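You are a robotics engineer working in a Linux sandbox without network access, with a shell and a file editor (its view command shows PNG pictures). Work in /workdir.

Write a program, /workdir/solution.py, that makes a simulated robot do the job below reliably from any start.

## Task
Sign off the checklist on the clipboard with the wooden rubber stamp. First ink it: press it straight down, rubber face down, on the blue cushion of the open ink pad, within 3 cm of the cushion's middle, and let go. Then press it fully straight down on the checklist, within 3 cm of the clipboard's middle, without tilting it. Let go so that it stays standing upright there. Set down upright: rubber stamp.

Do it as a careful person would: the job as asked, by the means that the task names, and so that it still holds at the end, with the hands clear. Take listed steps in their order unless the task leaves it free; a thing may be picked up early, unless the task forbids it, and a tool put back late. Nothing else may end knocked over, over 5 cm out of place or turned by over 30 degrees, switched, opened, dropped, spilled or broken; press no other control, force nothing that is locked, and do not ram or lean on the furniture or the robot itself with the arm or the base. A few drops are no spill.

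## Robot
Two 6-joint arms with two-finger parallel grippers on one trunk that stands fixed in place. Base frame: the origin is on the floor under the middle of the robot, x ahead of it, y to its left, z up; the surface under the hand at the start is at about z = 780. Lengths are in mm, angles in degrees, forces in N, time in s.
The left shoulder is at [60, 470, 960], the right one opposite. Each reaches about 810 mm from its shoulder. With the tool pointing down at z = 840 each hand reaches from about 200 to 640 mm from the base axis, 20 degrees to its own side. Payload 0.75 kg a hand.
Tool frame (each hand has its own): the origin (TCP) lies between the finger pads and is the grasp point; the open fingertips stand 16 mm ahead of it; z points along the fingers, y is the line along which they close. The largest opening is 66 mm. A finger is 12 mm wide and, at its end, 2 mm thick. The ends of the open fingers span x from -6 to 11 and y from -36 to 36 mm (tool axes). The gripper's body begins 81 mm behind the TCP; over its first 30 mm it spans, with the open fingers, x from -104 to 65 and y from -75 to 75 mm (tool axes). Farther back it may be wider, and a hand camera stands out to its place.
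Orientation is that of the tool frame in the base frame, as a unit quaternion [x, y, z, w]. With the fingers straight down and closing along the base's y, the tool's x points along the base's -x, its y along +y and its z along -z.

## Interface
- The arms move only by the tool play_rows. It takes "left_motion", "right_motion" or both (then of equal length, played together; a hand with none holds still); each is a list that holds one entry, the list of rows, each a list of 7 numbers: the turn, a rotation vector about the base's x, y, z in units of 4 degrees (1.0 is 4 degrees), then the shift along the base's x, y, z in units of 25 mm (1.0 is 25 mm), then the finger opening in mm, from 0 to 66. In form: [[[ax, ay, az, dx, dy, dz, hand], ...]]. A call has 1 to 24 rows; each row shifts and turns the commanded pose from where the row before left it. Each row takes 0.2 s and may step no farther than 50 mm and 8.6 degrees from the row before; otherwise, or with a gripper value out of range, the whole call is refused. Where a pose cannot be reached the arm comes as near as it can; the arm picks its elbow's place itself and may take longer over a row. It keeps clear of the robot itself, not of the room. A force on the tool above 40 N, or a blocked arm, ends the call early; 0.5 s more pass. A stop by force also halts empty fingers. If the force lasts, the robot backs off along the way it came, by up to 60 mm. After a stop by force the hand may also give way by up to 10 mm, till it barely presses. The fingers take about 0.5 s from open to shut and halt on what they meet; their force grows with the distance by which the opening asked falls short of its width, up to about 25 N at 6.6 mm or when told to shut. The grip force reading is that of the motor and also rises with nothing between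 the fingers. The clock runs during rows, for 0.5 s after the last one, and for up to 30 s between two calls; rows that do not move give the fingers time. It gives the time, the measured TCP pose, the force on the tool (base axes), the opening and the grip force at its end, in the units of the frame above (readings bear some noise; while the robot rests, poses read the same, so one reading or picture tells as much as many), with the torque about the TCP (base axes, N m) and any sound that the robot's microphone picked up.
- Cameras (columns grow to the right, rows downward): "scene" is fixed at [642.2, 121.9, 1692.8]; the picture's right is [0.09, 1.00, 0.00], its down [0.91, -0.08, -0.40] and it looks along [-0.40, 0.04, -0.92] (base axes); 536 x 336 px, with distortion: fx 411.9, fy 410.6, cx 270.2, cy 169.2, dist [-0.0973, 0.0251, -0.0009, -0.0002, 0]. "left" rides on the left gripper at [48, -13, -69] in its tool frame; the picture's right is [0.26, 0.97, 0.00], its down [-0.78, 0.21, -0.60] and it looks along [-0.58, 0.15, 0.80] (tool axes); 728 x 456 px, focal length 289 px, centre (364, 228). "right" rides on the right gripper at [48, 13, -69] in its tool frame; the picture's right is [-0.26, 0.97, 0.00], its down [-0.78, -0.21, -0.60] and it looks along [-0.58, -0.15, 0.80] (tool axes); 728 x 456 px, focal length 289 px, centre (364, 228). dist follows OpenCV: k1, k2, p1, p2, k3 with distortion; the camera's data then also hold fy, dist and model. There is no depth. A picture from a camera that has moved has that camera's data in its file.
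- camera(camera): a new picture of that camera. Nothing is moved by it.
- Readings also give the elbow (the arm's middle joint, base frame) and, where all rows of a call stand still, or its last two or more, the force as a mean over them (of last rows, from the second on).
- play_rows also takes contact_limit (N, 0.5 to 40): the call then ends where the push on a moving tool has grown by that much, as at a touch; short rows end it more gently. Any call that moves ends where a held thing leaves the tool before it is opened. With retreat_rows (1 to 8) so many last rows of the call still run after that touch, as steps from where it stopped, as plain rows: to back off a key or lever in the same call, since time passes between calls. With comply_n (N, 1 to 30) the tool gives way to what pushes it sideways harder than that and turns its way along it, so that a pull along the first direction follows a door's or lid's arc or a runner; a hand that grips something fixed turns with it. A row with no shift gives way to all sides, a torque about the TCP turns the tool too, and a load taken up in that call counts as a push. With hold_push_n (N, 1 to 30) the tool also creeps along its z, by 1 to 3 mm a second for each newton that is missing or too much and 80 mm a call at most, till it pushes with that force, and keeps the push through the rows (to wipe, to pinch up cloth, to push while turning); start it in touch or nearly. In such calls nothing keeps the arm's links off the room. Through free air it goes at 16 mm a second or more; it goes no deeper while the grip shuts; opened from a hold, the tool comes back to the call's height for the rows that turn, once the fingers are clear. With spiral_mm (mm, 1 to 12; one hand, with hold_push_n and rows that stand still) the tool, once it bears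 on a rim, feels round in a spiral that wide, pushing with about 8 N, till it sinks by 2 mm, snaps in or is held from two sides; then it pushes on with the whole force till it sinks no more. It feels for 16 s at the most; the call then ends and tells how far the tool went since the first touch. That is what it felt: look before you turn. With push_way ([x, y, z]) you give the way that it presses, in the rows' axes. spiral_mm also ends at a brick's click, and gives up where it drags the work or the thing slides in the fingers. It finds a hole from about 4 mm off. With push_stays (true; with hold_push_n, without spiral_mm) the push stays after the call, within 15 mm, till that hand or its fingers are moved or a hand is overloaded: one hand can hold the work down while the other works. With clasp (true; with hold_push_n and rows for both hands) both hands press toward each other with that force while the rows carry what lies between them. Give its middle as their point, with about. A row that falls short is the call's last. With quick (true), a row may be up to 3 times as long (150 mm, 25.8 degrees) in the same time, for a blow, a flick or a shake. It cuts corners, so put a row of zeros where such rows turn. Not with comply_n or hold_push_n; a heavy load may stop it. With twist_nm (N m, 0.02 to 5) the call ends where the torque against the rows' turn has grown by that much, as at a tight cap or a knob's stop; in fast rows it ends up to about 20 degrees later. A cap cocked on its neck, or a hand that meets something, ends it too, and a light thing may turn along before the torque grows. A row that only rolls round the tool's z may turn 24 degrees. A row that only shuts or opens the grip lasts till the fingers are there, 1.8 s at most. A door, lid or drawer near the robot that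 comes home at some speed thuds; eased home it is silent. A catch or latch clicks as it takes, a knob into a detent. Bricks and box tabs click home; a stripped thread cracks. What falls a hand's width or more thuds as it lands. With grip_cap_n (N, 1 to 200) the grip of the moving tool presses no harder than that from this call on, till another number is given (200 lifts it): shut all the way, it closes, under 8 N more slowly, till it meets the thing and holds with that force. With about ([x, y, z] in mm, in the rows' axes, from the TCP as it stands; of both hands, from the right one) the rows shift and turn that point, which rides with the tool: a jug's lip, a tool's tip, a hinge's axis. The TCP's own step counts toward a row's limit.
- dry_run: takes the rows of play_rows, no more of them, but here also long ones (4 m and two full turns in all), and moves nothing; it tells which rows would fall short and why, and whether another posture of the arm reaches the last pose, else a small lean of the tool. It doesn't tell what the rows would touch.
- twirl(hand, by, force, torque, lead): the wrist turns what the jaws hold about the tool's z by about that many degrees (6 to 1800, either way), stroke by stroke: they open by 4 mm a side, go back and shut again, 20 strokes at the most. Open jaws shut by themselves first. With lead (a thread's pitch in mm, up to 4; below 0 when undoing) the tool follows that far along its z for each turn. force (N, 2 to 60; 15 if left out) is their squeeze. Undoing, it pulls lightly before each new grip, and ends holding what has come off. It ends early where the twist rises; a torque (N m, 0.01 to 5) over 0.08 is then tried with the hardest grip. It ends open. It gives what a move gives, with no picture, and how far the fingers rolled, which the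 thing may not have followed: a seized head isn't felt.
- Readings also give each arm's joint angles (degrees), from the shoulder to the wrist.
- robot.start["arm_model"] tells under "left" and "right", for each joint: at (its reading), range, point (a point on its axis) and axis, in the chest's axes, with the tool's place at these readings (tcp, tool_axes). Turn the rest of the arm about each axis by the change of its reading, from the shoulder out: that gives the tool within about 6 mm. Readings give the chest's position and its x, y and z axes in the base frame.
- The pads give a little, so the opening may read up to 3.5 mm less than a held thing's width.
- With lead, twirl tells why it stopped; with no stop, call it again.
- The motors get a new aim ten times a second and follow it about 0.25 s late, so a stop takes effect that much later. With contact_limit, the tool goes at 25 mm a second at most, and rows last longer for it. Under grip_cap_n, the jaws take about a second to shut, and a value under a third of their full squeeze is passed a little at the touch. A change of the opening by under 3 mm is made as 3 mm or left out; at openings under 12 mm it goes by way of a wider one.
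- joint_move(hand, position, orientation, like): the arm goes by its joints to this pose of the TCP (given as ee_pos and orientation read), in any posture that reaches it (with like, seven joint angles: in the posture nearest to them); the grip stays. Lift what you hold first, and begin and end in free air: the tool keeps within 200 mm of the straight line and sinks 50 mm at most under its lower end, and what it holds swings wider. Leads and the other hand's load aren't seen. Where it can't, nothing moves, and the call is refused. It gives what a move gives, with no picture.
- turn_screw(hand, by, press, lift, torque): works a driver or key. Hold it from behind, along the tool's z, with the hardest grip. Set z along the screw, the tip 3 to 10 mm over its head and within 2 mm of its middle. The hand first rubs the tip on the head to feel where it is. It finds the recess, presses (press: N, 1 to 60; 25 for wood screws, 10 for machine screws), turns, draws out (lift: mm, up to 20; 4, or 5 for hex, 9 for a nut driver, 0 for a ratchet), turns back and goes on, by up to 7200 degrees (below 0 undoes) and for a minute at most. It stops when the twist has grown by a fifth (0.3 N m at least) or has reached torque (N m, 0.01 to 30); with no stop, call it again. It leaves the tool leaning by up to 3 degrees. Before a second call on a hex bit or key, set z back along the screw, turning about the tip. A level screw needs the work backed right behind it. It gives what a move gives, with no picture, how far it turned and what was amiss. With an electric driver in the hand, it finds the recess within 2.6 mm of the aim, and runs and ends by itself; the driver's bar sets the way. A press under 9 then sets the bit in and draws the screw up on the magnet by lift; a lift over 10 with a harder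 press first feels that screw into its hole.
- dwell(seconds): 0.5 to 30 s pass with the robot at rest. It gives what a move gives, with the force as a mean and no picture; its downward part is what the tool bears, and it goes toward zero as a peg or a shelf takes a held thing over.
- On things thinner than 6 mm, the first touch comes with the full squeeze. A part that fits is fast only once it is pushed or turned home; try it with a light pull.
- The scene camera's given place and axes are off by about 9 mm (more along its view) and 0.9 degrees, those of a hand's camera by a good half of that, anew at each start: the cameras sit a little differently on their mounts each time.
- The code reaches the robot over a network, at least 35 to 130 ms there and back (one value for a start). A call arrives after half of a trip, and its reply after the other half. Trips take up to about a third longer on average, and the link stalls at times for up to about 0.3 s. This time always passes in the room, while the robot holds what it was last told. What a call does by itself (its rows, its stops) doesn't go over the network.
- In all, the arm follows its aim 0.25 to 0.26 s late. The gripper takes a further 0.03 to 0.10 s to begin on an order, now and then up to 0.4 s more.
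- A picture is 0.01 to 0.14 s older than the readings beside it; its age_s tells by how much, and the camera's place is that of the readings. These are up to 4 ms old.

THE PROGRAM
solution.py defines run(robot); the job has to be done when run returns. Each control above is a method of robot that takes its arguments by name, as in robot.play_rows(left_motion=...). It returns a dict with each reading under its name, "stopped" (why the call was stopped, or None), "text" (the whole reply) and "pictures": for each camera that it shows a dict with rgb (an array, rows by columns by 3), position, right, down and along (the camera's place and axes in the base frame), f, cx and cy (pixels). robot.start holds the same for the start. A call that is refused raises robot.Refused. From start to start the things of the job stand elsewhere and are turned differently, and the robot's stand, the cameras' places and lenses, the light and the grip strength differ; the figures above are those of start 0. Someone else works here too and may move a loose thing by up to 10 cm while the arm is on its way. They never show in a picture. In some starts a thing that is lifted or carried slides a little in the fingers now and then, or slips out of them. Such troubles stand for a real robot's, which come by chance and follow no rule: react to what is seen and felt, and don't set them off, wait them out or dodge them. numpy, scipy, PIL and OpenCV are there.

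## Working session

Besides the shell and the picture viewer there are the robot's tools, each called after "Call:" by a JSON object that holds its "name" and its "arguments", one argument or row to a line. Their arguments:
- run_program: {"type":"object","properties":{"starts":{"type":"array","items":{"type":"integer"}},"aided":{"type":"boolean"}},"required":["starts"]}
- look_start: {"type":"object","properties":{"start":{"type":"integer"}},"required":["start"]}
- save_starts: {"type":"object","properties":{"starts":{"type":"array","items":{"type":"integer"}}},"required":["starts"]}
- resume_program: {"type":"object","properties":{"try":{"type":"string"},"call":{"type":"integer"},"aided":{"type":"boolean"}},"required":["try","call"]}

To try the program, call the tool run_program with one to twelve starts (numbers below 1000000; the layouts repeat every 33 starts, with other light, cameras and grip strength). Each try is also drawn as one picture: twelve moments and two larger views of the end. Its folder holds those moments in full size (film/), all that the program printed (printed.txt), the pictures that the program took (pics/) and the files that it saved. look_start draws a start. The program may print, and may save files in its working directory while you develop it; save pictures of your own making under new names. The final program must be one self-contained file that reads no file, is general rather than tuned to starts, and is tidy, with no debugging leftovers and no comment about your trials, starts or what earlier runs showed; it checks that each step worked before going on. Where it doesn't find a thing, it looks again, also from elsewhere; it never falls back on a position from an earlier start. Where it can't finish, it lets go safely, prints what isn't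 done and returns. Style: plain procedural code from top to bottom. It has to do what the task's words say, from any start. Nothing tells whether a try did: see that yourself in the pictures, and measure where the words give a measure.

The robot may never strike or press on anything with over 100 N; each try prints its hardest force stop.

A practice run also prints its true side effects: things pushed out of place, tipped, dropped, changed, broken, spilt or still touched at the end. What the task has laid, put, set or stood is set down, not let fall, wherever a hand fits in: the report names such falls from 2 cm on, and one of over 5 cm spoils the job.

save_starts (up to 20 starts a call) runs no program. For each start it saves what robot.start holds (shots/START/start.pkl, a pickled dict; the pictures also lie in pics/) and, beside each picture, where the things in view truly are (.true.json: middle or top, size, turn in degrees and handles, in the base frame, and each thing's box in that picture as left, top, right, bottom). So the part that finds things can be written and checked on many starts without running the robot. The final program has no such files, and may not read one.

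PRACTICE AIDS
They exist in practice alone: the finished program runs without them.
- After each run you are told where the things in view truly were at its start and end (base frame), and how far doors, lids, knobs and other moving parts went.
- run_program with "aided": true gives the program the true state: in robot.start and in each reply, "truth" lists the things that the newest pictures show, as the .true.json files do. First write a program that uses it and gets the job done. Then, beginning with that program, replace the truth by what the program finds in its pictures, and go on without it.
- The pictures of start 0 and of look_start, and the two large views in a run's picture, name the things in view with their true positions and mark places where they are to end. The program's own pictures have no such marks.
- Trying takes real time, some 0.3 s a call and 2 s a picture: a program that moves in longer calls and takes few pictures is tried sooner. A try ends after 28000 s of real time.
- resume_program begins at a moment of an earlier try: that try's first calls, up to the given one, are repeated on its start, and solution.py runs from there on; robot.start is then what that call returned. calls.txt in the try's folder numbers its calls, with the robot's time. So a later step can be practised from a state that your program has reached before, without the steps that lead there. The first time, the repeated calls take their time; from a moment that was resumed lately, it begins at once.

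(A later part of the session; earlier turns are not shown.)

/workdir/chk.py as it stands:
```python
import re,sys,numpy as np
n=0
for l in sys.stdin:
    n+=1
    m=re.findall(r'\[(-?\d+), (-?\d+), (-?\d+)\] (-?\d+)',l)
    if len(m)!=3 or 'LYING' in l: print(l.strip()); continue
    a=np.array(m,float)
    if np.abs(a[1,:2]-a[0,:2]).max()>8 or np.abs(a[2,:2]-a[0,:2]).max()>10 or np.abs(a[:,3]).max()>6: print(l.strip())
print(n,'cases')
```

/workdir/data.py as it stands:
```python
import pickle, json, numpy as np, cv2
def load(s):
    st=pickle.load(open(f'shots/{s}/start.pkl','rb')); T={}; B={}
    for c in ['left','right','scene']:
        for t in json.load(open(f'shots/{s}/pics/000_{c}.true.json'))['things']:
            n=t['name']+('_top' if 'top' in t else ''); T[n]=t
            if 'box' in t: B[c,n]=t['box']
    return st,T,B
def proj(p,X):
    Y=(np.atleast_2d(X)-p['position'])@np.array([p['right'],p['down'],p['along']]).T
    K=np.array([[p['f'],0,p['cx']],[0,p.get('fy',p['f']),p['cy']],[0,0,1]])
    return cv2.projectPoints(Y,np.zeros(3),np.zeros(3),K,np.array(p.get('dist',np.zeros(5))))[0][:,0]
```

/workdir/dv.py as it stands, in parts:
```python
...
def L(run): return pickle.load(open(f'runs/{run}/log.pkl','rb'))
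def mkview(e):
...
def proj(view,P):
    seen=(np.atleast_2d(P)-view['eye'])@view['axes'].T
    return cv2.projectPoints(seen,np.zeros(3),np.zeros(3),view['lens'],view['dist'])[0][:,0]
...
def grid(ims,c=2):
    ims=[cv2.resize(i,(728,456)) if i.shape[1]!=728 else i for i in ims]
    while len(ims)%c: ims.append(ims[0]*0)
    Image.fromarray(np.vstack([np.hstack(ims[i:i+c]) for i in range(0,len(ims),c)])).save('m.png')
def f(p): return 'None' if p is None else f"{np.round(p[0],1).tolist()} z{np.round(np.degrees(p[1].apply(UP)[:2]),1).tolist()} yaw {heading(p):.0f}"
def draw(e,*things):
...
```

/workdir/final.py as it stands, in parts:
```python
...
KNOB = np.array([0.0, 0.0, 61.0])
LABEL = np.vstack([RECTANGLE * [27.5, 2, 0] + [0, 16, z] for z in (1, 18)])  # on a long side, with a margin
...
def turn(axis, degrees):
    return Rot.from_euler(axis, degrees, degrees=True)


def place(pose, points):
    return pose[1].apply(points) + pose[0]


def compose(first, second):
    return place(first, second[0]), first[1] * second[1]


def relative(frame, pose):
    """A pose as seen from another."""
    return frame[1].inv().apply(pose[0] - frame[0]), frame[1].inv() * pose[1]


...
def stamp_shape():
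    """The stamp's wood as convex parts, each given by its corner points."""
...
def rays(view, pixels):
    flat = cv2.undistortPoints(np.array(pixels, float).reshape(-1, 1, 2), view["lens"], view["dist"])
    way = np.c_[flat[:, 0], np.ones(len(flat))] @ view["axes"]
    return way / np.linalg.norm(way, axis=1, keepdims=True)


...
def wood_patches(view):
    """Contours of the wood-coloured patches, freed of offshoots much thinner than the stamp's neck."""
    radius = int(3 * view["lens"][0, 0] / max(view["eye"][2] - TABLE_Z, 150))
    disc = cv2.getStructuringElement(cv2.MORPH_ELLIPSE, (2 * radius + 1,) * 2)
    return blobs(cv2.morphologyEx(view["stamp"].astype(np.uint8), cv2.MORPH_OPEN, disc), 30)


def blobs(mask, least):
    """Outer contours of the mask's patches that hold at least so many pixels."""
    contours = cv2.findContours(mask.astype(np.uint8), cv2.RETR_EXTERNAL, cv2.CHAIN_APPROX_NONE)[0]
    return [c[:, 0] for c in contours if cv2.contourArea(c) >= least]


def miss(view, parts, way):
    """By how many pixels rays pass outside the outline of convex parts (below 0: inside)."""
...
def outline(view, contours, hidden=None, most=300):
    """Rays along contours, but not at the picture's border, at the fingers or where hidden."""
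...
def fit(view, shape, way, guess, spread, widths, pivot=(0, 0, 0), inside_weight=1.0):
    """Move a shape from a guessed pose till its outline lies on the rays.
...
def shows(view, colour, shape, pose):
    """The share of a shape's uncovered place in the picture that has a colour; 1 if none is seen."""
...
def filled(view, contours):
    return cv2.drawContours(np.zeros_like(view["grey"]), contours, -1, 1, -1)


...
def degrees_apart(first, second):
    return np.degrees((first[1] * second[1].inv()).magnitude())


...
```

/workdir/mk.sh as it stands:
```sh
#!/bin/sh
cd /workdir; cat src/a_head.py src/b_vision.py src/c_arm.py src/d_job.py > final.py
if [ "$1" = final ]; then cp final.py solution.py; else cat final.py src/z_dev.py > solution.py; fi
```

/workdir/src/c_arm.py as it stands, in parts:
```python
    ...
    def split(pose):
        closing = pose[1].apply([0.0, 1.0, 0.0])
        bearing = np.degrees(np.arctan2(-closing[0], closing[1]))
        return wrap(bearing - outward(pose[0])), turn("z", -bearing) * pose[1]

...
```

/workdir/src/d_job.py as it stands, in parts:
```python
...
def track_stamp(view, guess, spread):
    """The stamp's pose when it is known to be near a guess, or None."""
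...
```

View /workdir/m.png

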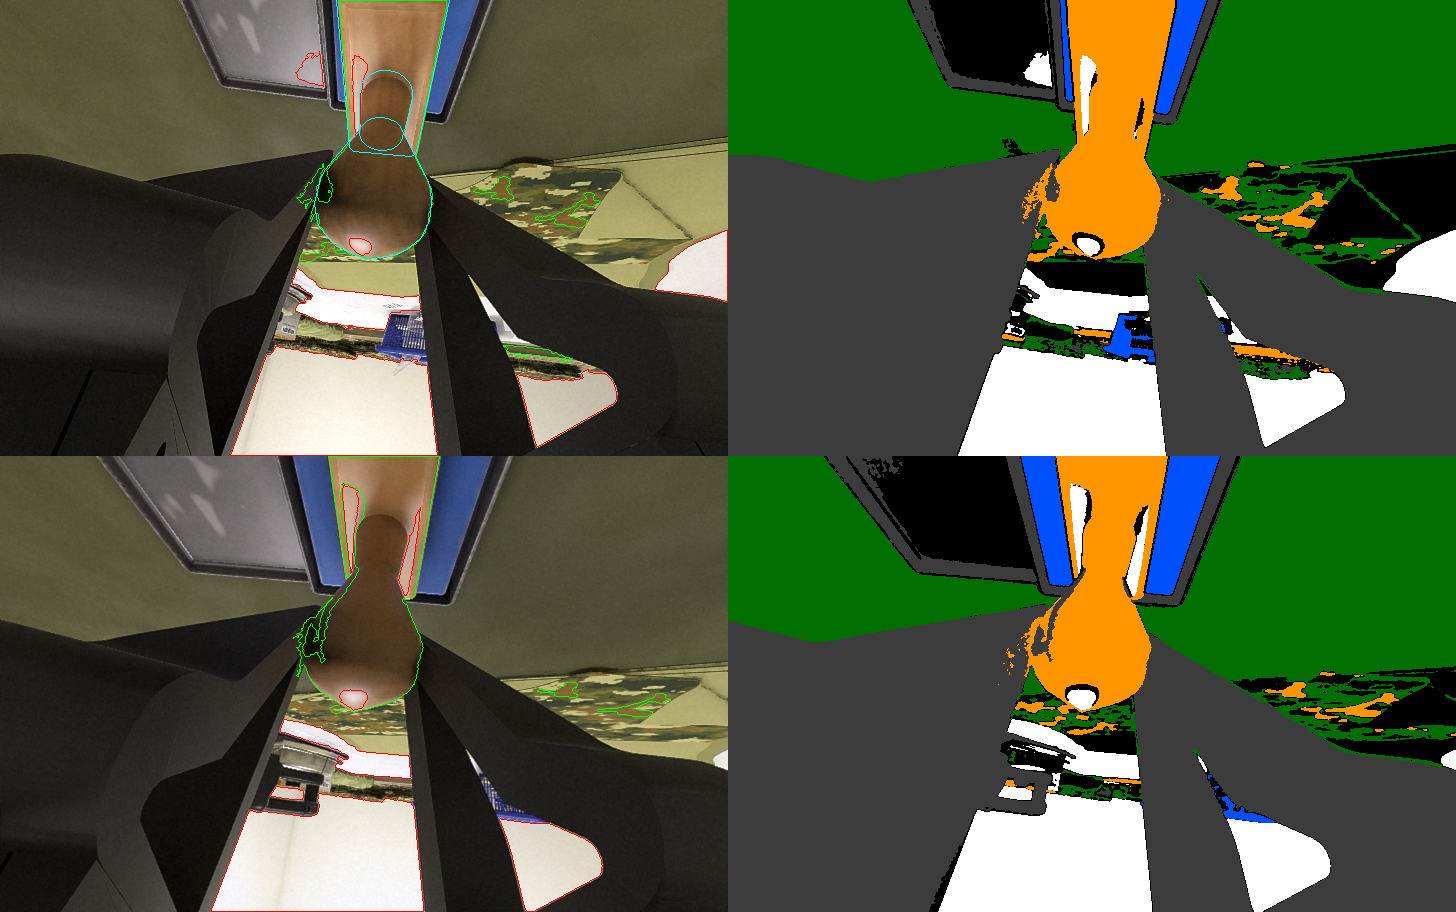

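```bash
cd /workdir && cat > t.py <<'EOF'
from dv import *
ims=[]
for run,a,b,g0 in (('013_start109',5,6,([444,120,778.],87)),('013_start99',5,8,None)):
    log=L(run)
    v0=mkview(log[a])
    if g0 is None:
        l=[l for l in open(f'runs/{run}/trace.txt')]; k=[i for i,x in enumerate(l) if f'PIC {a} ' in x][0]; w=l[k+1]; print(w)
        g0=(eval(w[w.index('['):w.index(']')+1]),float(w.split('yaw')[1].split()[0]))
    p0=track_stamp(v0,(np.array(g0[0]),turn('z',g0[1])),(4,2,6,6,6,6)); held=relative(v0['tool'],p0)
    view=mkview(log[b]); guess=compose(view['tool'],held); spread=(4,2,6,6,6,6)
    shape = stamp_shape()
    parts = [place(guess, part) for part in shape]
    print([(len(c),round(np.median(miss(view, parts, rays(view, c))))) for c in wood_patches(view)])
    contours = [c for c in wood_patches(view) if np.median(miss(view, parts, rays(view, c))) < 15]
    way, pose = outline(view, contours), guess
    for widths in ((12, 6), (6, 3, 1.5)):
        facing = np.sign(relative(pose, (view["eye"], pose[1]))[0][1])
        unlabelled = way[miss(view, [place(pose, LABEL * [1, facing, 1])], way) > 0]
        print(len(way),len(unlabelled))
        pose, share = fit(view, shape, unlabelled, pose, spread, widths, KNOB, inside_weight=0.5)
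    print(share, shows(view, "stamp", shape, pose))
    im=draw(log[b],(shape,pose))
    for u in proj(view,view['eye']+100*unlabelled): cv2.circle(im,tuple(u.astype(int).tolist()),2,(255,0,255),-1)
    ims.append(im)
grid(ims)
EOF
python3 t.py
```

```text
[(63, 109), (56, 63), (803, -2)]
284 213
284 213
0.38967136150234744 0.9642857142857143
  20.9 track_stamp [504.0, 67.3, 779.5] z[0.6, 0.2] yaw 89 knob in tool [3.3, -0.0, 1.3] [-28.9, 0.7]

[(32, 154), (28, 166), (40, 119), (756, -11)]
278 250
278 253
0.30039525691699603 0.9387755102040817
```

View /workdir/m.png

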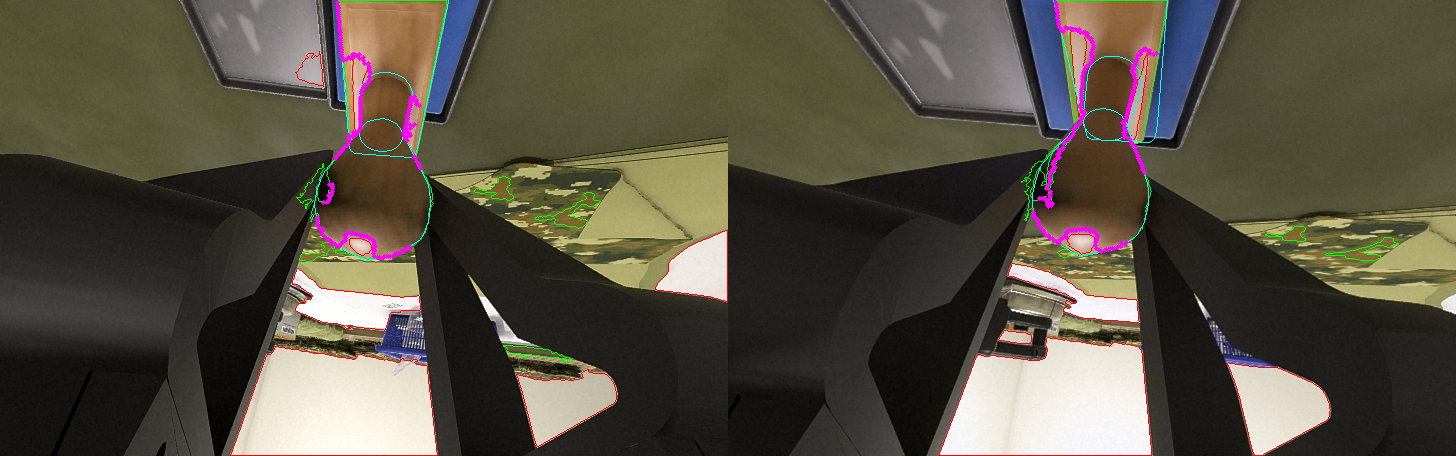

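```bash
cd /workdir && cat evalhand.py; cat > evs.py <<'EOF'
"""share of track_stamp over all logged hand pictures, replaying the trace's poses"""
from dv import *
import final,glob,re
def cases(runs):
  for a in runs:
    for run in sorted(glob.glob(f'runs/{a}*')):
        log=L(run[5:]); lines=open(run+'/trace.txt').read().split('\n'); held=None
        for k,l in enumerate(lines):
            w=l.split()
            if len(w)>3 and w[1]=='PIC' and w[3]!='scene' and 'track_stamp' in lines[k+1]:
                e=log[int(w[2])]; n=lines[k+1]; v=mkview(e)
                if 'None' not in n:
                    m=re.search(r'(\[.*?\]) z(\[.*?\]) yaw (\S+)',n); z=eval(m[2])
                    g=(np.array(eval(m[1])),Rot.from_rotvec([-z[1],z[0],0],degrees=True)*turn('z',float(m[3]))); held=relative(v['tool'],g)
                else: g=compose(v['tool'],held)
                yield f'{run[5:]}:{w[2]}',e,v,g
if __name__=='__main__':
    S=[]; _fit=final.fit
    def fit_(*a,**k):
        r=_fit(*a,**k); last[:]=[r]; return r
    last=[]; final.fit=fit_
    for key,e,v,g in cases(sys.argv[1:]):
        p=track_stamp(v,g,(4,2,6,6,6,6)); S.append(last[0][1])
        if S[-1]<0.55 or degrees_apart(g,last[0][0])>3: print(key,round(S[-1],2),p is None,round(degrees_apart(g,last[0][0]),1),end=' ; ')
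    print('\n',len(S),np.percentile(S,[0,1,5,20,50]).round(2))
EOF
python3 evs.py 013 012
python3 - <<'EOF'
p='/workdir/src/b_vision.py'; s=open(p).read()
s=s.replace('''    return blobs(cv2.morphologyEx(view["stamp"].astype(np.uint8), cv2.MORPH_OPEN, disc), 30)''','''    return blobs(cv2.morphologyEx(filled(view, blobs(view["stamp"], 30)), cv2.MORPH_OPEN, disc), 30)''')
open(p,'w').write(s)
EOF
./mk.sh; python3 evs.py 013 012
```

```text
from evalscene import *
rng=np.random.default_rng(0); out=[]; n=0; S=[]
for a in sys.argv[1:]:
  for run in sorted(glob.glob(f'runs/{a}*')):
    log=L(run[5:]); T={}
    for i,e in enumerate(log):
        T.update(e['truth'])
        if e['tag']=='scene' or not e['mount'][e['tag']]['known'] or e['read'][e['tag']+'_opening']<60: continue
        v=mkview(e); t=tp(T,'stamp'); k=relative(v['tool'],(place(t,KNOB),t[1]))[0]
        if abs(k[1])>40 or not 60<k[2]<130 or abs(k[0])>70: continue
        sh=[]; _fit=final.fit
        p=find_stamp(v,HAND_SLACK,787.); n+=1
        if p is None or np.linalg.norm(p[0]-t[0])>16 or lean(p)>7: print(run[5:],i,f(p),f(t))
        else: S.append(fit(v,stamp_shape(),outline(v,[min(wood_patches(v),key=lambda c:np.median(abs(miss(v,[place(p,q) for q in stamp_shape()],rays(v,c)))))]),p,(3,3,3,1,1,1),(1.5,))[1])
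print(n,np.sort(S)[:10].round(2))
013_start100:27 0.5 False 0.7 ; 013_start102:13 0.87 False 4.5 ; 013_start107:17 0.52 False 0.1 ; 013_start107:18 0.51 False 0.0 ; 013_start107:20 0.52 False 0.2 ; 013_start108:7 0.51 False 0.1 ; 013_start108:8 0.5 False 0.1 ; 013_start108:9 0.49 False 0.3 ; 013_start108:15 0.5 False 0.4 ; 013_start109:6 0.39 True 0.3 ; 013_start109:15 0.54 False 0.1 ; 013_start109:21 0.42 False 0.6 ; 013_start109:22 0.46 False 0.1 ; 013_start109:23 0.52 False 0.1 ; 013_start109:25 0.51 False 0.3 ; 013_start99:6 0.42 False 0.7 ; 013_start99:7 0.48 False 0.9 ; 013_start99:8 0.3 True 7.7 ; 012_start34:13 0.75 False 12.2 ; 012_start34:14 0.72 False 8.7 ; 012_start34:15 0.79 False 14.0 ; 012_start34:16 0.86 False 13.0 ; 012_start34:17 0.88 False 11.9 ; 012_start34:18 0.9 False 11.3 ; 012_start34:19 0.9 False 8.1 ; 012_start34:20 0.89 False 4.7 ; 012_start36:12 0.98 False 7.0 ; 012_start36:13 0.91 False 7.9 ; 012_start36:14 0.91 False 7.7 ; 012_start36:15 0.91 False 7.4 ; 012_start36:16 0.96 False 8.2 ; 012_start36:17 0.95 False 8.5 ; 012_start36:18 0.93 False 8.5 ; 012_start36:20 0.96 False 10.5 ; 012_start37:5 0.99 False 3.0 ; 012_start37:6 0.99 False 3.4 ; 012_start38:12 0.97 False 8.4 ; 012_start38:13 1.0 False 5.0 ; 012_start62:14 0.92 False 3.3 ; 012_start62:15 0.94 False 3.4 ; 
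 309 [0.3  0.43 0.53 0.71 0.91]
013_start100:27 0.5 False 0.7 ; 013_start102:13 0.93 False 4.5 ; 013_start99:6 0.71 False 5.3 ; 013_start99:7 0.76 False 5.6 ; 013_start99:8 0.55 False 2.0 ; 012_start34:13 0.76 False 12.6 ; 012_start34:14 0.72 False 8.6 ; 012_start34:15 0.78 False 14.2 ; 012_start34:16 0.86 False 13.0 ; 012_start34:17 0.88 False 12.0 ; 012_start34:18 0.9 False 11.3 ; 012_start34:19 0.9 False 8.1 ; 012_start34:20 0.89 False 4.7 ; 012_start36:12 0.98 False 7.0 ; 012_start36:13 0.98 False 7.9 ; 012_start36:14 0.98 False 7.7 ; 012_start36:15 0.98 False 7.4 ; 012_start36:16 0.96 False 8.2 ; 012_start36:17 0.95 False 8.5 ; 012_start36:18 0.93 False 8.5 ; 012_start36:20 0.96 False 10.5 ; 012_start37:5 0.99 False 3.0 ; 012_start37:6 0.96 False 3.4 ; 012_start38:12 0.97 False 8.4 ; 012_start38:13 1.0 False 5.0 ; 012_start62:14 0.96 False 3.2 ; 012_start62:15 0.98 False 3.4 ; 
 309 [0.5  0.57 0.71 0.87 0.96]
```

```bash
cd /workdir && cat > showfit.py <<'EOF'
from evs import *
want=sys.argv[1:]; ims=[]
for key,e,v,g in cases(sorted({k.split(':')[0] for k in want})):
    if key in want:
        p=track_stamp(v,g,(4,2,6,6,6,6)); print(key,f(g),'->',f(p))
        im=draw(e,(stamp_shape(),p or g))
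        for u in proj(v,v['eye']+100*outline(v,wood_patches(v))): cv2.circle(im,tuple(u.astype(int).tolist()),1,(255,0,255),-1)
        ims.append(cv2.resize(im[:300,180:600],(728,456)))
grid(ims)
EOF
python3 showfit.py 013_start99:5 013_start99:6 013_start99:7 013_start99:8 013_start100:27 013_start102:13; python3 evalhand.py 009 010 011 012; python3 evalscene.py starts 010 011 012 | python3 chk.py
```

```text
013_start100:27 [474.1, 179.7, 825.6] z[-0.2, 0.4] yaw -45 -> [474.0, 179.7, 825.2] z[0.1, -0.2] yaw -45
013_start102:13 [450.8, -434.8, 787.5] z[-0.6, -0.0] yaw -32 -> [450.5, -435.6, 787.2] z[0.0, 1.2] yaw -36
013_start99:5 [504.0, 67.3, 779.5] z[0.6, 0.2] yaw 89 -> [504.0, 67.3, 779.5] z[0.6, 0.2] yaw 89
013_start99:6 [398.6, -81.5, 822.6] z[1.3, -0.5] yaw 154 -> [403.4, -84.0, 822.7] z[-3.4, 1.9] yaw 155
013_start99:7 [404.4, -87.1, 816.7] z[-0.1, 0.4] yaw 155 -> [409.4, -89.4, 817.1] z[-5.1, 2.7] yaw 156
013_start99:8 [407.3, -88.5, 794.4] z[-0.5, 0.5] yaw 155 -> [408.0, -87.1, 794.8] z[-1.1, -0.8] yaw 156
011_start7 2 [348.3, -187.3, 777.4] z[-0.4, 3.3] yaw 89 [344.0, -172.0, 780.0] z[0.0, 0.0] yaw -90
012_start34 12 [546.8, -329.8, 786.9] z[-1.6, 1.1] yaw 132 [554.0, -344.0, 794.0] z[0.0, 0.0] yaw -38
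012_start40 2 [350.4, -189.0, 777.5] z[-0.7, 3.5] yaw 91 [344.0, -172.0, 780.0] z[0.0, 0.0] yaw -90
012_start54 2 [351.8, -6.4, 785.2] z[1.6, -4.3] yaw 91 [362.0, -20.0, 780.0] z[0.0, 0.0] yaw -90
012_start54 14 [454.5, -146.7, 786.4] z[-4.5, -4.8] yaw 62 [470.0, -135.0, 794.0] z[0.0, 0.0] yaw -161
012_start54 25 [358.0, 16.1, 773.8] z[-3.5, -2.8] yaw 5 [347.0, 2.0, 780.0] z[0.0, 0.0] yaw -165
012_start62 17 None [413.0, -305.0, 794.0] z[0.0, 0.0] yaw -111
012_start62 19 None [413.0, -305.0, 794.0] z[0.0, 0.0] yaw -111
012_start62 21 None [413.0, -305.0, 794.0] z[0.0, 0.0] yaw -111
012_start62 23 None [413.0, -305.0, 794.0] z[0.0, 0.0] yaw -111
012_start62 25 None [413.0, -305.0, 794.0] z[0.0, 0.0] yaw -111
012_start62 27 None [413.0, -305.0, 794.0] z[0.0, 0.0] yaw -111
92 [0.57 0.58 0.59 0.6  0.6  0.63 0.63 0.63 0.64 0.64]
s9 | [5, 14, -4] -1 | [-1, 14, 1] -3 | [10, 24, -4] 179
s14 | [-17, -1, -1] 0 | [-15, 1, -2] 0 | [-20, 12, 5] 180
s16 | [-8, 2, 0] -0 | [-10, 1, -1] -1 | None
s19 | [-10, 6, -2] -1 | [-12, 8, 0] 0 | None
s32 | [2, -7, -1] -1 | [3, -6, 1] 0 | None
010_start12:11 | [-5, -10, -2] -6 | [-12, -6, 0] -9 | [-5, -13, -3] 0
010_start12:12 | [-5, -10, -2] -3 | [-11, -6, 1] -9 | [-5, -13, -3] 0
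010_start12:21 | [-4, -10, -1] 0 | [-12, -5, 2] -10 | [-5, -13, -3] 0
011_start3:27 | None | [-19, 14, -2] 1 | [-17, 14, 0] -0
011_start3:51 | None | [-19, 14, -2] 1 | [-17, 14, 0] -0
011_start3:69 | None | [-19, 14, -2] 1 | [-17, 14, 0] -0
011_start5:15 | None | [21, -21, -1] -0 | [15, -20, 1] 1
011_start5:23 | None | [14, 10, 0] -82 | [15, -20, 1] 1
011_start5:30 | None | [22, -20, 0] 1 | [15, -20, 1] 1
011_start5:37 | None | [21, -22, -1] 0 | [15, -20, 1] 1
011_start5:44 | None | [22, -22, 0] -0 | [15, -20, 1] 1
011_start5:52 | None | [21, -22, -1] 0 | [15, -20, 1] 1
011_start5:59 | None | [21, -22, -1] 0 | [15, -20, 1] 1
011_start5:61 | [21, -17, -1] 8 | [22, -22, 0] 0 | [15, -20, 1] 1
011_start8:19 | None | [0, 22, -2] 1 | [-3, 24, 2] -0
011_start9:11 | [1, 13, -5] -8 | [1, 14, 0] -1 | [10, 11, -5] -1
011_start9:19 | None | [0, 14, 1] -2 | [10, 10, -3] -1
012_start34:30 | None | [0, 1, -2] -0 | [1, -1, -4] 0
012_start36:19 | None | [-8, 4, -2] 0 | [0, 4, -1] -1
012_start36:29 | None | [-5, 2, -2] 0 | None
012_start37:20 | None | [7, 6, -1] 0 | [10, 9, 2] -0
012_start38:17 | None | [5, 2, -2] 0 | [0, 7, 2] 1
012_start40:28 | None | [-5, -10, -2] -1 | [-1, -8, 0] -0
012_start44:18 | [9, 0, -1] -16 | [-3, 0, -1] -1 | [3, 1, -1] -0
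012_start54:0 | [-24, -15, -2] -1 | [-23, -14, 4] -1 | [-16, -4, 14] -1
012_start54:10 | [-6, -3, 0] -1 | [-7, 6, 4] -0 | [1, 11, 15] -1
012_start54:11 | [-6, -3, 0] -2 | [-7, 6, 4] 0 | [1, 11, 15] -1
012_start54:15 | [-5, -2, 1] -1 | [-7, 6, 4] -0 | [1, 11, 15] -1
012_start54:32 | None | [7, 2, 4] -0 | None
012_start54:34 | [12, 10, 2] -1 | [7, 1, 4] -0 | [14, 11, 14] -1
012_start62:28 | [14, -3, -4] 12 | [6, 1, 1] -5 | [10, 1, 1] 0
181 cases
```

View /workdir/m.png

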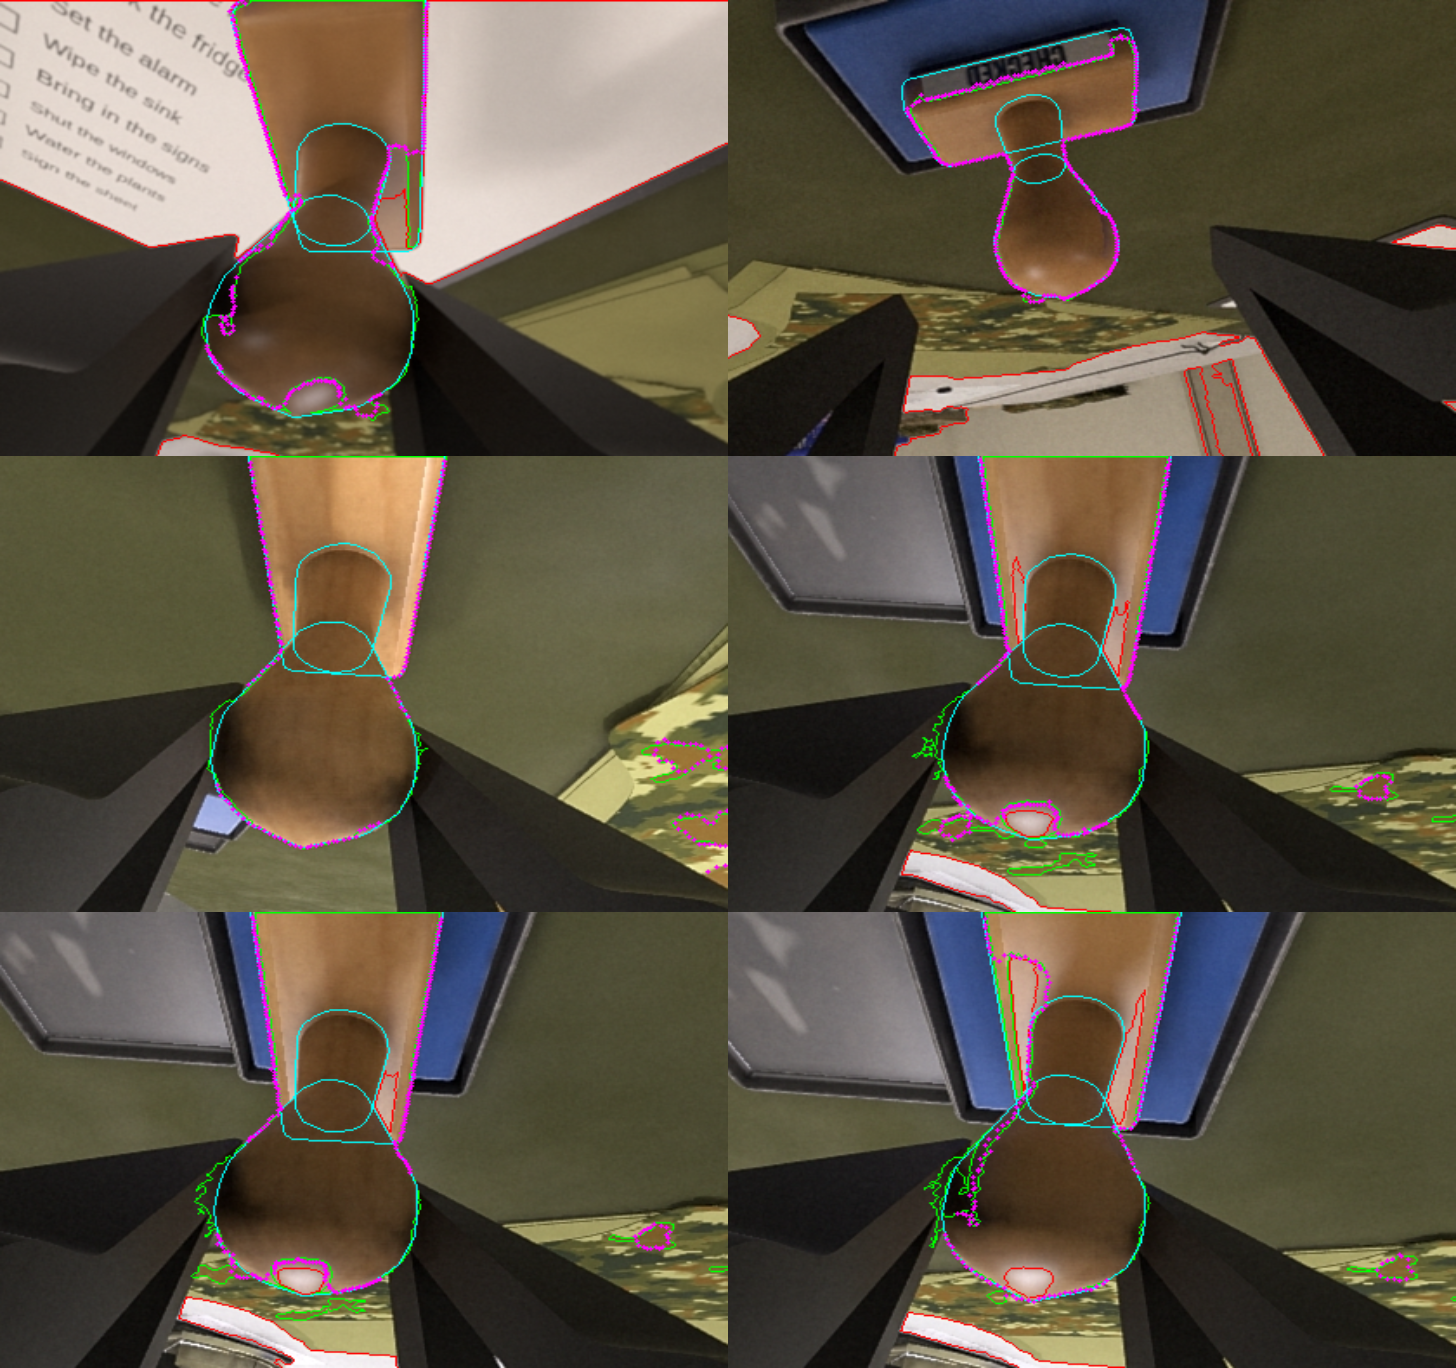

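```bash
cd /workdir && cat > slide.py <<'EOF'
import sys,glob,re,numpy as np
for a in sys.argv[1:]:
  for d in sorted(glob.glob(f'runs/{a}*'),key=lambda x:int(x.split('start')[1])):
    out=[]; K=None
    for l in open(d+'/trace.txt'):
        if 'set_fingers 0.0' in l: K=[]
        elif 'set_fingers 66' in l and K is not None:
            if K:
                K=np.array(K); D=K-K[0]; out.append(str(D[np.abs(D).argmax(0),range(5)].round().astype(int).tolist()).replace(' ',''))
            K=None
        elif K is not None and 'knob in tool' in l:
            m=re.search(r'tool (\[.*?\]) (\[.*?\])',l); K.append(eval(m[1])+eval(m[2]))
    print(d[5:],*out)
EOF
python3 slide.py 013 012 011
```

```text
013_start99 [0,0,1,-1,1] [-1,0,1,-2,0]
013_start100 [0,0,2,2,-1] [0,0,-1,1,3] [-2,0,1,-2,1]
013_start101 [-1,0,1,-1,0] [3,0,1,8,0]
013_start102 [0,0,0,-2,0] [0,0,1,0,0]
013_start103 [0,0,0,0,0] [0,0,0,-1,0]
013_start104 [-3,0,2,-3,-5] [5,0,1,7,1]
013_start105 [0,0,0,-1,0] [-1,0,1,-1,0]
013_start106 [0,0,0,-1,0] [0,0,-1,-2,1] [-1,0,0,0,1]
013_start107 [-1,0,-1,0,1] [0,0,-1,0,1]
013_start108 [-1,0,0,0,0] [0,0,0,-1,0]
013_start109 [0,0,0,1,-1] [0,0,0,1,0] [0,0,0,0,0]
013_start110 [0,0,-1,2,-3] [1,0,-1,1,-1] [-1,0,1,-1,0]
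012_start34 [0,0,0,-1,1] [0,0,0,-1,-1] [1,0,-1,-2,0]
012_start36 [0,0,0,0,1] [-1,0,-3,-2,0] [0,0,0,-2,0]
012_start37 [1,0,-1,1,4] [0,0,0,-1,1]
012_start38 [1,0,0,1,-1] [-1,0,0,-2,-3]
012_start40 [0,0,0,-1,0] [1,0,-1,1,1] [-1,0,1,0,0]
012_start44 [0,0,0,1,0] [0,1,-1,0,1]
012_start54 [-1,0,0,0,0] [0,0,0,-2,-1] [0,0,-1,-1,-2]
012_start62 [0,0,-1,1,3]
011_start3 [-1,0,-1,-1,3] [0,0,0,0,0] [0,0,-1,0,0] [0,0,0,0,0] [0,-1,0,0,-1] [0,0,0,0,0] [0,0,0,0,0] [0,-1,0,-1,-1]
011_start4 [1,0,1,5,1] [0,0,0,-2,0] [-1,-1,1,-1,1] [1,1,0,0,1] [1,0,-1,0,1] [1,-1,3,1,3] [0,0,0,0,0]
011_start5 [1,0,0,2,-1] [0,0,0,0,0] [0,0,0,-1,0] [0,0,0,0,0] [0,0,0,-1,0] [0,0,0,0,0] [0,0,0,0,0] [0,0,0,-1,0]
011_start7 [-3,0,2,-1,-4] [2,0,-2,2,0] [2,0,-2,2,0] [-1,0,1,-1,0] [2,0,-2,2,0] [2,0,-1,-2,0] [-2,0,2,-3,0] [-1,0,1,-2,0]
011_start8 [0,0,0,1,-1] [0,0,0,-1,0]
011_start9 [0,0,-2,5,2] [1,0,-1,1,2]
```

```bash
cd /workdir && grep -A22 'set_fingers 0.0' runs/013_start101/trace.txt | tail -22 | cut -c1-150; echo; grep -A24 'set_fingers 0.0' runs/013_start104/trace.txt | cut -c1-150
```

```text
  54.2 set_fingers 0.0 -> 28.4 at [356.8, -370.8, 856.1]
  54.2 PIC 14 right 
  54.2 track_stamp [358.3, -371.1, 792.3] z[-0.3, -0.1] yaw 114 knob in tool [1.4, -0.3, 1.9] [-40.4, 0.3]
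  63.8 PIC 15 right 
  63.8 track_stamp [428.4, 152.2, 814.1] z[-6.6, -5.3] yaw 89 knob in tool [4.0, -0.4, 2.8] [-33.4, 0.6]
  63.8 square_up [0.0, -1.2, 1.3]
  63.8 track_target checklist [2.4, -4.2, -0.1] share 0.98
  70.1 PIC 16 right 
  70.1 track_stamp [420.1, 150.9, 803.7] z[-1.8, -1.8] yaw 91 knob in tool [4.0, -0.3, 2.4] [-32.2, 0.3]
  70.1 line_up 19.724428197037614
  70.1 PIC 17 scene 
  70.1 has_moved False
  88.5 pressed: force [9.6, 17.6, 18.7]
  88.5 PIC 18 right 
  88.5 track_stamp [420.2, 151.3, 783.7] z[-1.0, -0.1] yaw 91 knob in tool [3.9, -0.3, 2.1] [-34.1, 0.5]
  90.4 press_down (np.float64(19.724428197037614), 12.0) True at [418.6, 152.8, 849.1]
  92.0 set_fingers 66.0 -> 65.5 at [419.0, 152.4, 851.0]
  95.7 transfer checklist True
 107.6 PIC 19 scene 
 107.6 find_stamp [417.5, 157.1, 785.1] z[0.1, -0.1] yaw 89
 107.6 find_target checklist [425.1, 167.1, 787.1] z[-0.0, -0.0] yaw -93
 107.6 stands_on True

  22.8 set_fingers 0.0 -> 27.7 at [328.4, -99.9, 839.5]
  22.8 PIC 5 right 
  22.8 track_stamp [326.2, -100.1, 779.8] z[1.4, -0.3] yaw 89 knob in tool [0.5, -0.5, -1.0] [-1.5, -0.3]
  31.0 PIC 6 right 
  31.0 track_stamp [314.6, -356.8, 829.5] z[0.2, -0.2] yaw 144 knob in tool [0.4, -0.5, -1.0] [-1.7, -0.3]
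  31.0 square_up [-1.4, -0.9, -0.9]
  31.0 track_target cushion [-0.2, 1.1, -2.0] share 0.99
  33.0 PIC 7 right 
  33.0 track_stamp [315.7, -353.5, 811.8] z[-0.7, 1.7] yaw 143 knob in tool [-0.3, -0.5, -0.4] [-2.2, -0.5]
  33.0 shows cushion 1.00
  33.0 line_up 17.819097439070138
  39.3 pressed: force [-0.3, -3.0, 21.7]
  39.3 PIC 8 right 
  39.3 track_stamp [316.2, -350.0, 790.4] z[3.6, 0.4] yaw 144 knob in tool [-2.8, -0.7, 1.0] [-4.1, -5.3]
  40.5 press_down (np.float64(17.819097439070138), 12.0) True at [316.1, -351.3, 852.3]
  42.6 set_fingers 66.0 -> 66.0 at [315.7, -351.2, 852.3]
  44.5 transfer cushion True
  48.1 PIC 9 scene 
  48.1 find_stamp [313.7, -353.7, 792.1] z[0.3, 0.2] yaw -34
  48.1 find_target cushion [315.6, -353.6, 793.4] z[0.0, -0.0] yaw 144
  48.1 stands_on True
  48.1 PIC 10 scene 
  48.1 find_stamp [313.4, -353.7, 792.1] z[0.3, 0.2] yaw -34
  48.1 find_target checklist [400.1, 183.0, 780.3] z[0.2, 0.0] yaw -89
  48.1 plan_transfer right tilt 50 cost 112 grip [313.0, -354.0, 858.0] end [393.0, 170.0, 784.0] -45
--
  60.7 set_fingers 0.0 -> 28.4 at [319.7, -352.3, 858.7]
  60.7 PIC 14 right 
  60.7 track_stamp [319.6, -353.3, 795.0] z[0.3, -0.5] yaw -36 knob in tool [0.5, -0.3, 1.6] [-43.5, -0.7]
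  70.7 PIC 15 right 
  70.7 track_stamp [407.8, 169.5, 811.5] z[-5.1, -6.9] yaw -40 knob in tool [5.1, -0.4, 2.6] [-36.9, 0.5]
  70.7 square_up [-0.2, 1.5, 0.2]
  70.7 track_target checklist [-7.0, 2.5, -1.7] share 1.00
  72.5 PIC 16 right 
  72.5 track_stamp [391.9, 170.4, 804.6] z[1.3, 0.2] yaw -45 knob in tool [5.0, -0.3, 2.6] [-37.0, 0.7]
  72.5 line_up 20.55038451267296
  72.5 PIC 17 scene 
  72.5 has_moved False
  83.7 pressed: force [11.3, 15.5, 10.9]
  83.7 PIC 18 right 
  83.7 track_stamp [391.7, 170.6, 782.6] z[2.1, 0.5] yaw -45 knob in tool [4.9, -0.3, 2.2] [-37.8, 0.1]
  86.3 press_down (np.float64(20.55038451267296), 12.0) True at [392.6, 173.7, 858.9]
  88.1 set_fingers 66.0 -> 65.7 at [392.1, 174.2, 860.5]
  90.0 transfer checklist True
 101.7 PIC 19 scene 
 101.7 find_stamp [396.8, 169.0, 783.4] z[0.0, -0.0] yaw -44
 101.7 find_target checklist [405.7, 183.0, 780.3] z[0.2, 0.0] yaw -89
 101.7 stands_on True
```

```bash
cd /workdir && python3 showfit.py 013_start101:14 013_start101:15 013_start104:14 013_start104:15; awk '$1>53 && $1<71' runs/013_start101/moves.txt | cut -c1-200;  awk '$1>59 && $1<74' runs/013_start104/moves.txt | cut -c1-200
```

```text
013_start101:14 [358.3, -371.1, 792.3] z[-0.3, -0.1] yaw 114 -> [358.3, -371.1, 792.3] z[-0.4, -0.1] yaw 114
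013_start101:15 [428.4, 152.2, 814.1] z[-6.6, -5.3] yaw 89 -> [428.4, 152.2, 814.1] z[-6.7, -5.4] yaw 89
013_start104:14 [319.6, -353.3, 795.0] z[0.3, -0.5] yaw -36 -> [319.6, -353.3, 795.0] z[0.3, -0.5] yaw -36
013_start104:15 [407.8, 169.5, 811.5] z[-5.1, -6.9] yaw -40 -> [407.8, 169.4, 811.5] z[-5.2, -7.1] yaw -40
54.2 right 2 [0. 0. 0.] [356.8, -370.8, 856.1] [0.1, -2.6, 6.6] 28.4 [ 5.8 40. ]  
55.7 right 4 [ 0.  0. 38.] [350.3, -369.9, 881.5] [-2.2, 0.5, -11.7] 28.8 [ 4.3 40. ]  
56.7 right 2 [ 6.5 -0.9 12.6] [357.3, -371.5, 894.4] [-1.4, 1.2, -11.1] 28.8 [ 5.8 40.2]  
63.8 right 30 [ 59.9 525.4 -12.1] [420.9, 148.3, 879.5] [-16.2, -28.9, -1.0] 28.8 [22.2 32.7]  
65.3 right 3 [-1.8  3.1 -9.9] [418.3, 153.9, 871.1] [-9.9, -16.5, 0.7] 28.8 [17.  29.5]  
66.0 right 1 [ 0.8 -2.5 -1.5] [417.3, 149.7, 849.4] [12.9, 23.6, -1.9] 28.4 [16.2 28.3]  
67.0 right 2 [ 1.8  1.7 20.2] [420.1, 151.1, 864.9] [-3.4, -6.5, -5.8] 28.4 [16.4 29.1]  
67.8 right 1 [-1.   0.3  4.7] [419.9, 150.6, 863.7] [10.9, 18.3, -5.8] 28.4 [16.5 29.2]  
68.5 right 1 [-0.8  0.8  5.9] [420.1, 150.3, 864.9] [3.5, 5.9, -7.5] 28.4 [16.5 29.2]  
69.3 right 1 [-1.   1.1  4.7] [419.0, 152.4, 875.2] [17.0, 28.9, -3.6] 28.4 [16.9 29.8]  
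70.1 right 1 [ 0.1 -1.  -5.6] [418.2, 151.6, 869.4] [18.1, 31.1, -3.5] 28.4 [16.9 29.6]  
59.3 right 1 [-0.8 -0.1 -3.8] [319.9, -352.7, 859.1] [0.9, -2.3, 7.0] 66.0 [ 3.3 43.7]  
60.7 right 2 [0. 0. 0.] [319.7, -352.3, 858.7] [1.7, -3.6, 6.2] 28.4 [ 3.3 43.7]  
62.4 right 4 [ 0.  0. 38.] [315.1, -351.7, 887.0] [-0.1, -0.1, -10.7] 28.7 [ 2.1 43.9]  
63.4 right 2 [ 4.6 -0.6  9.7] [320.2, -351.8, 897.4] [0.4, 2.7, -12.2] 28.7 [ 3.1 43.8]  
70.7 right 30 [ 78.  520.7 -16. ] [401.9, 165.7, 878.6] [-15.5, -25.2, 1.4] 28.7 [11.7 41. ]  
72.5 right 3 [-8.1  9.  -8.4] [394.0, 174.6, 871.4] [-7.0, -12.7, 1.8] 28.7 [ 9.7 35.3]  
73.7 right 1 [ 0.  0. -4.] [393.8, 174.8, 866.7] [-5.5, -9.7, 3.3] 28.7 [ 9.6 35.1]  
```

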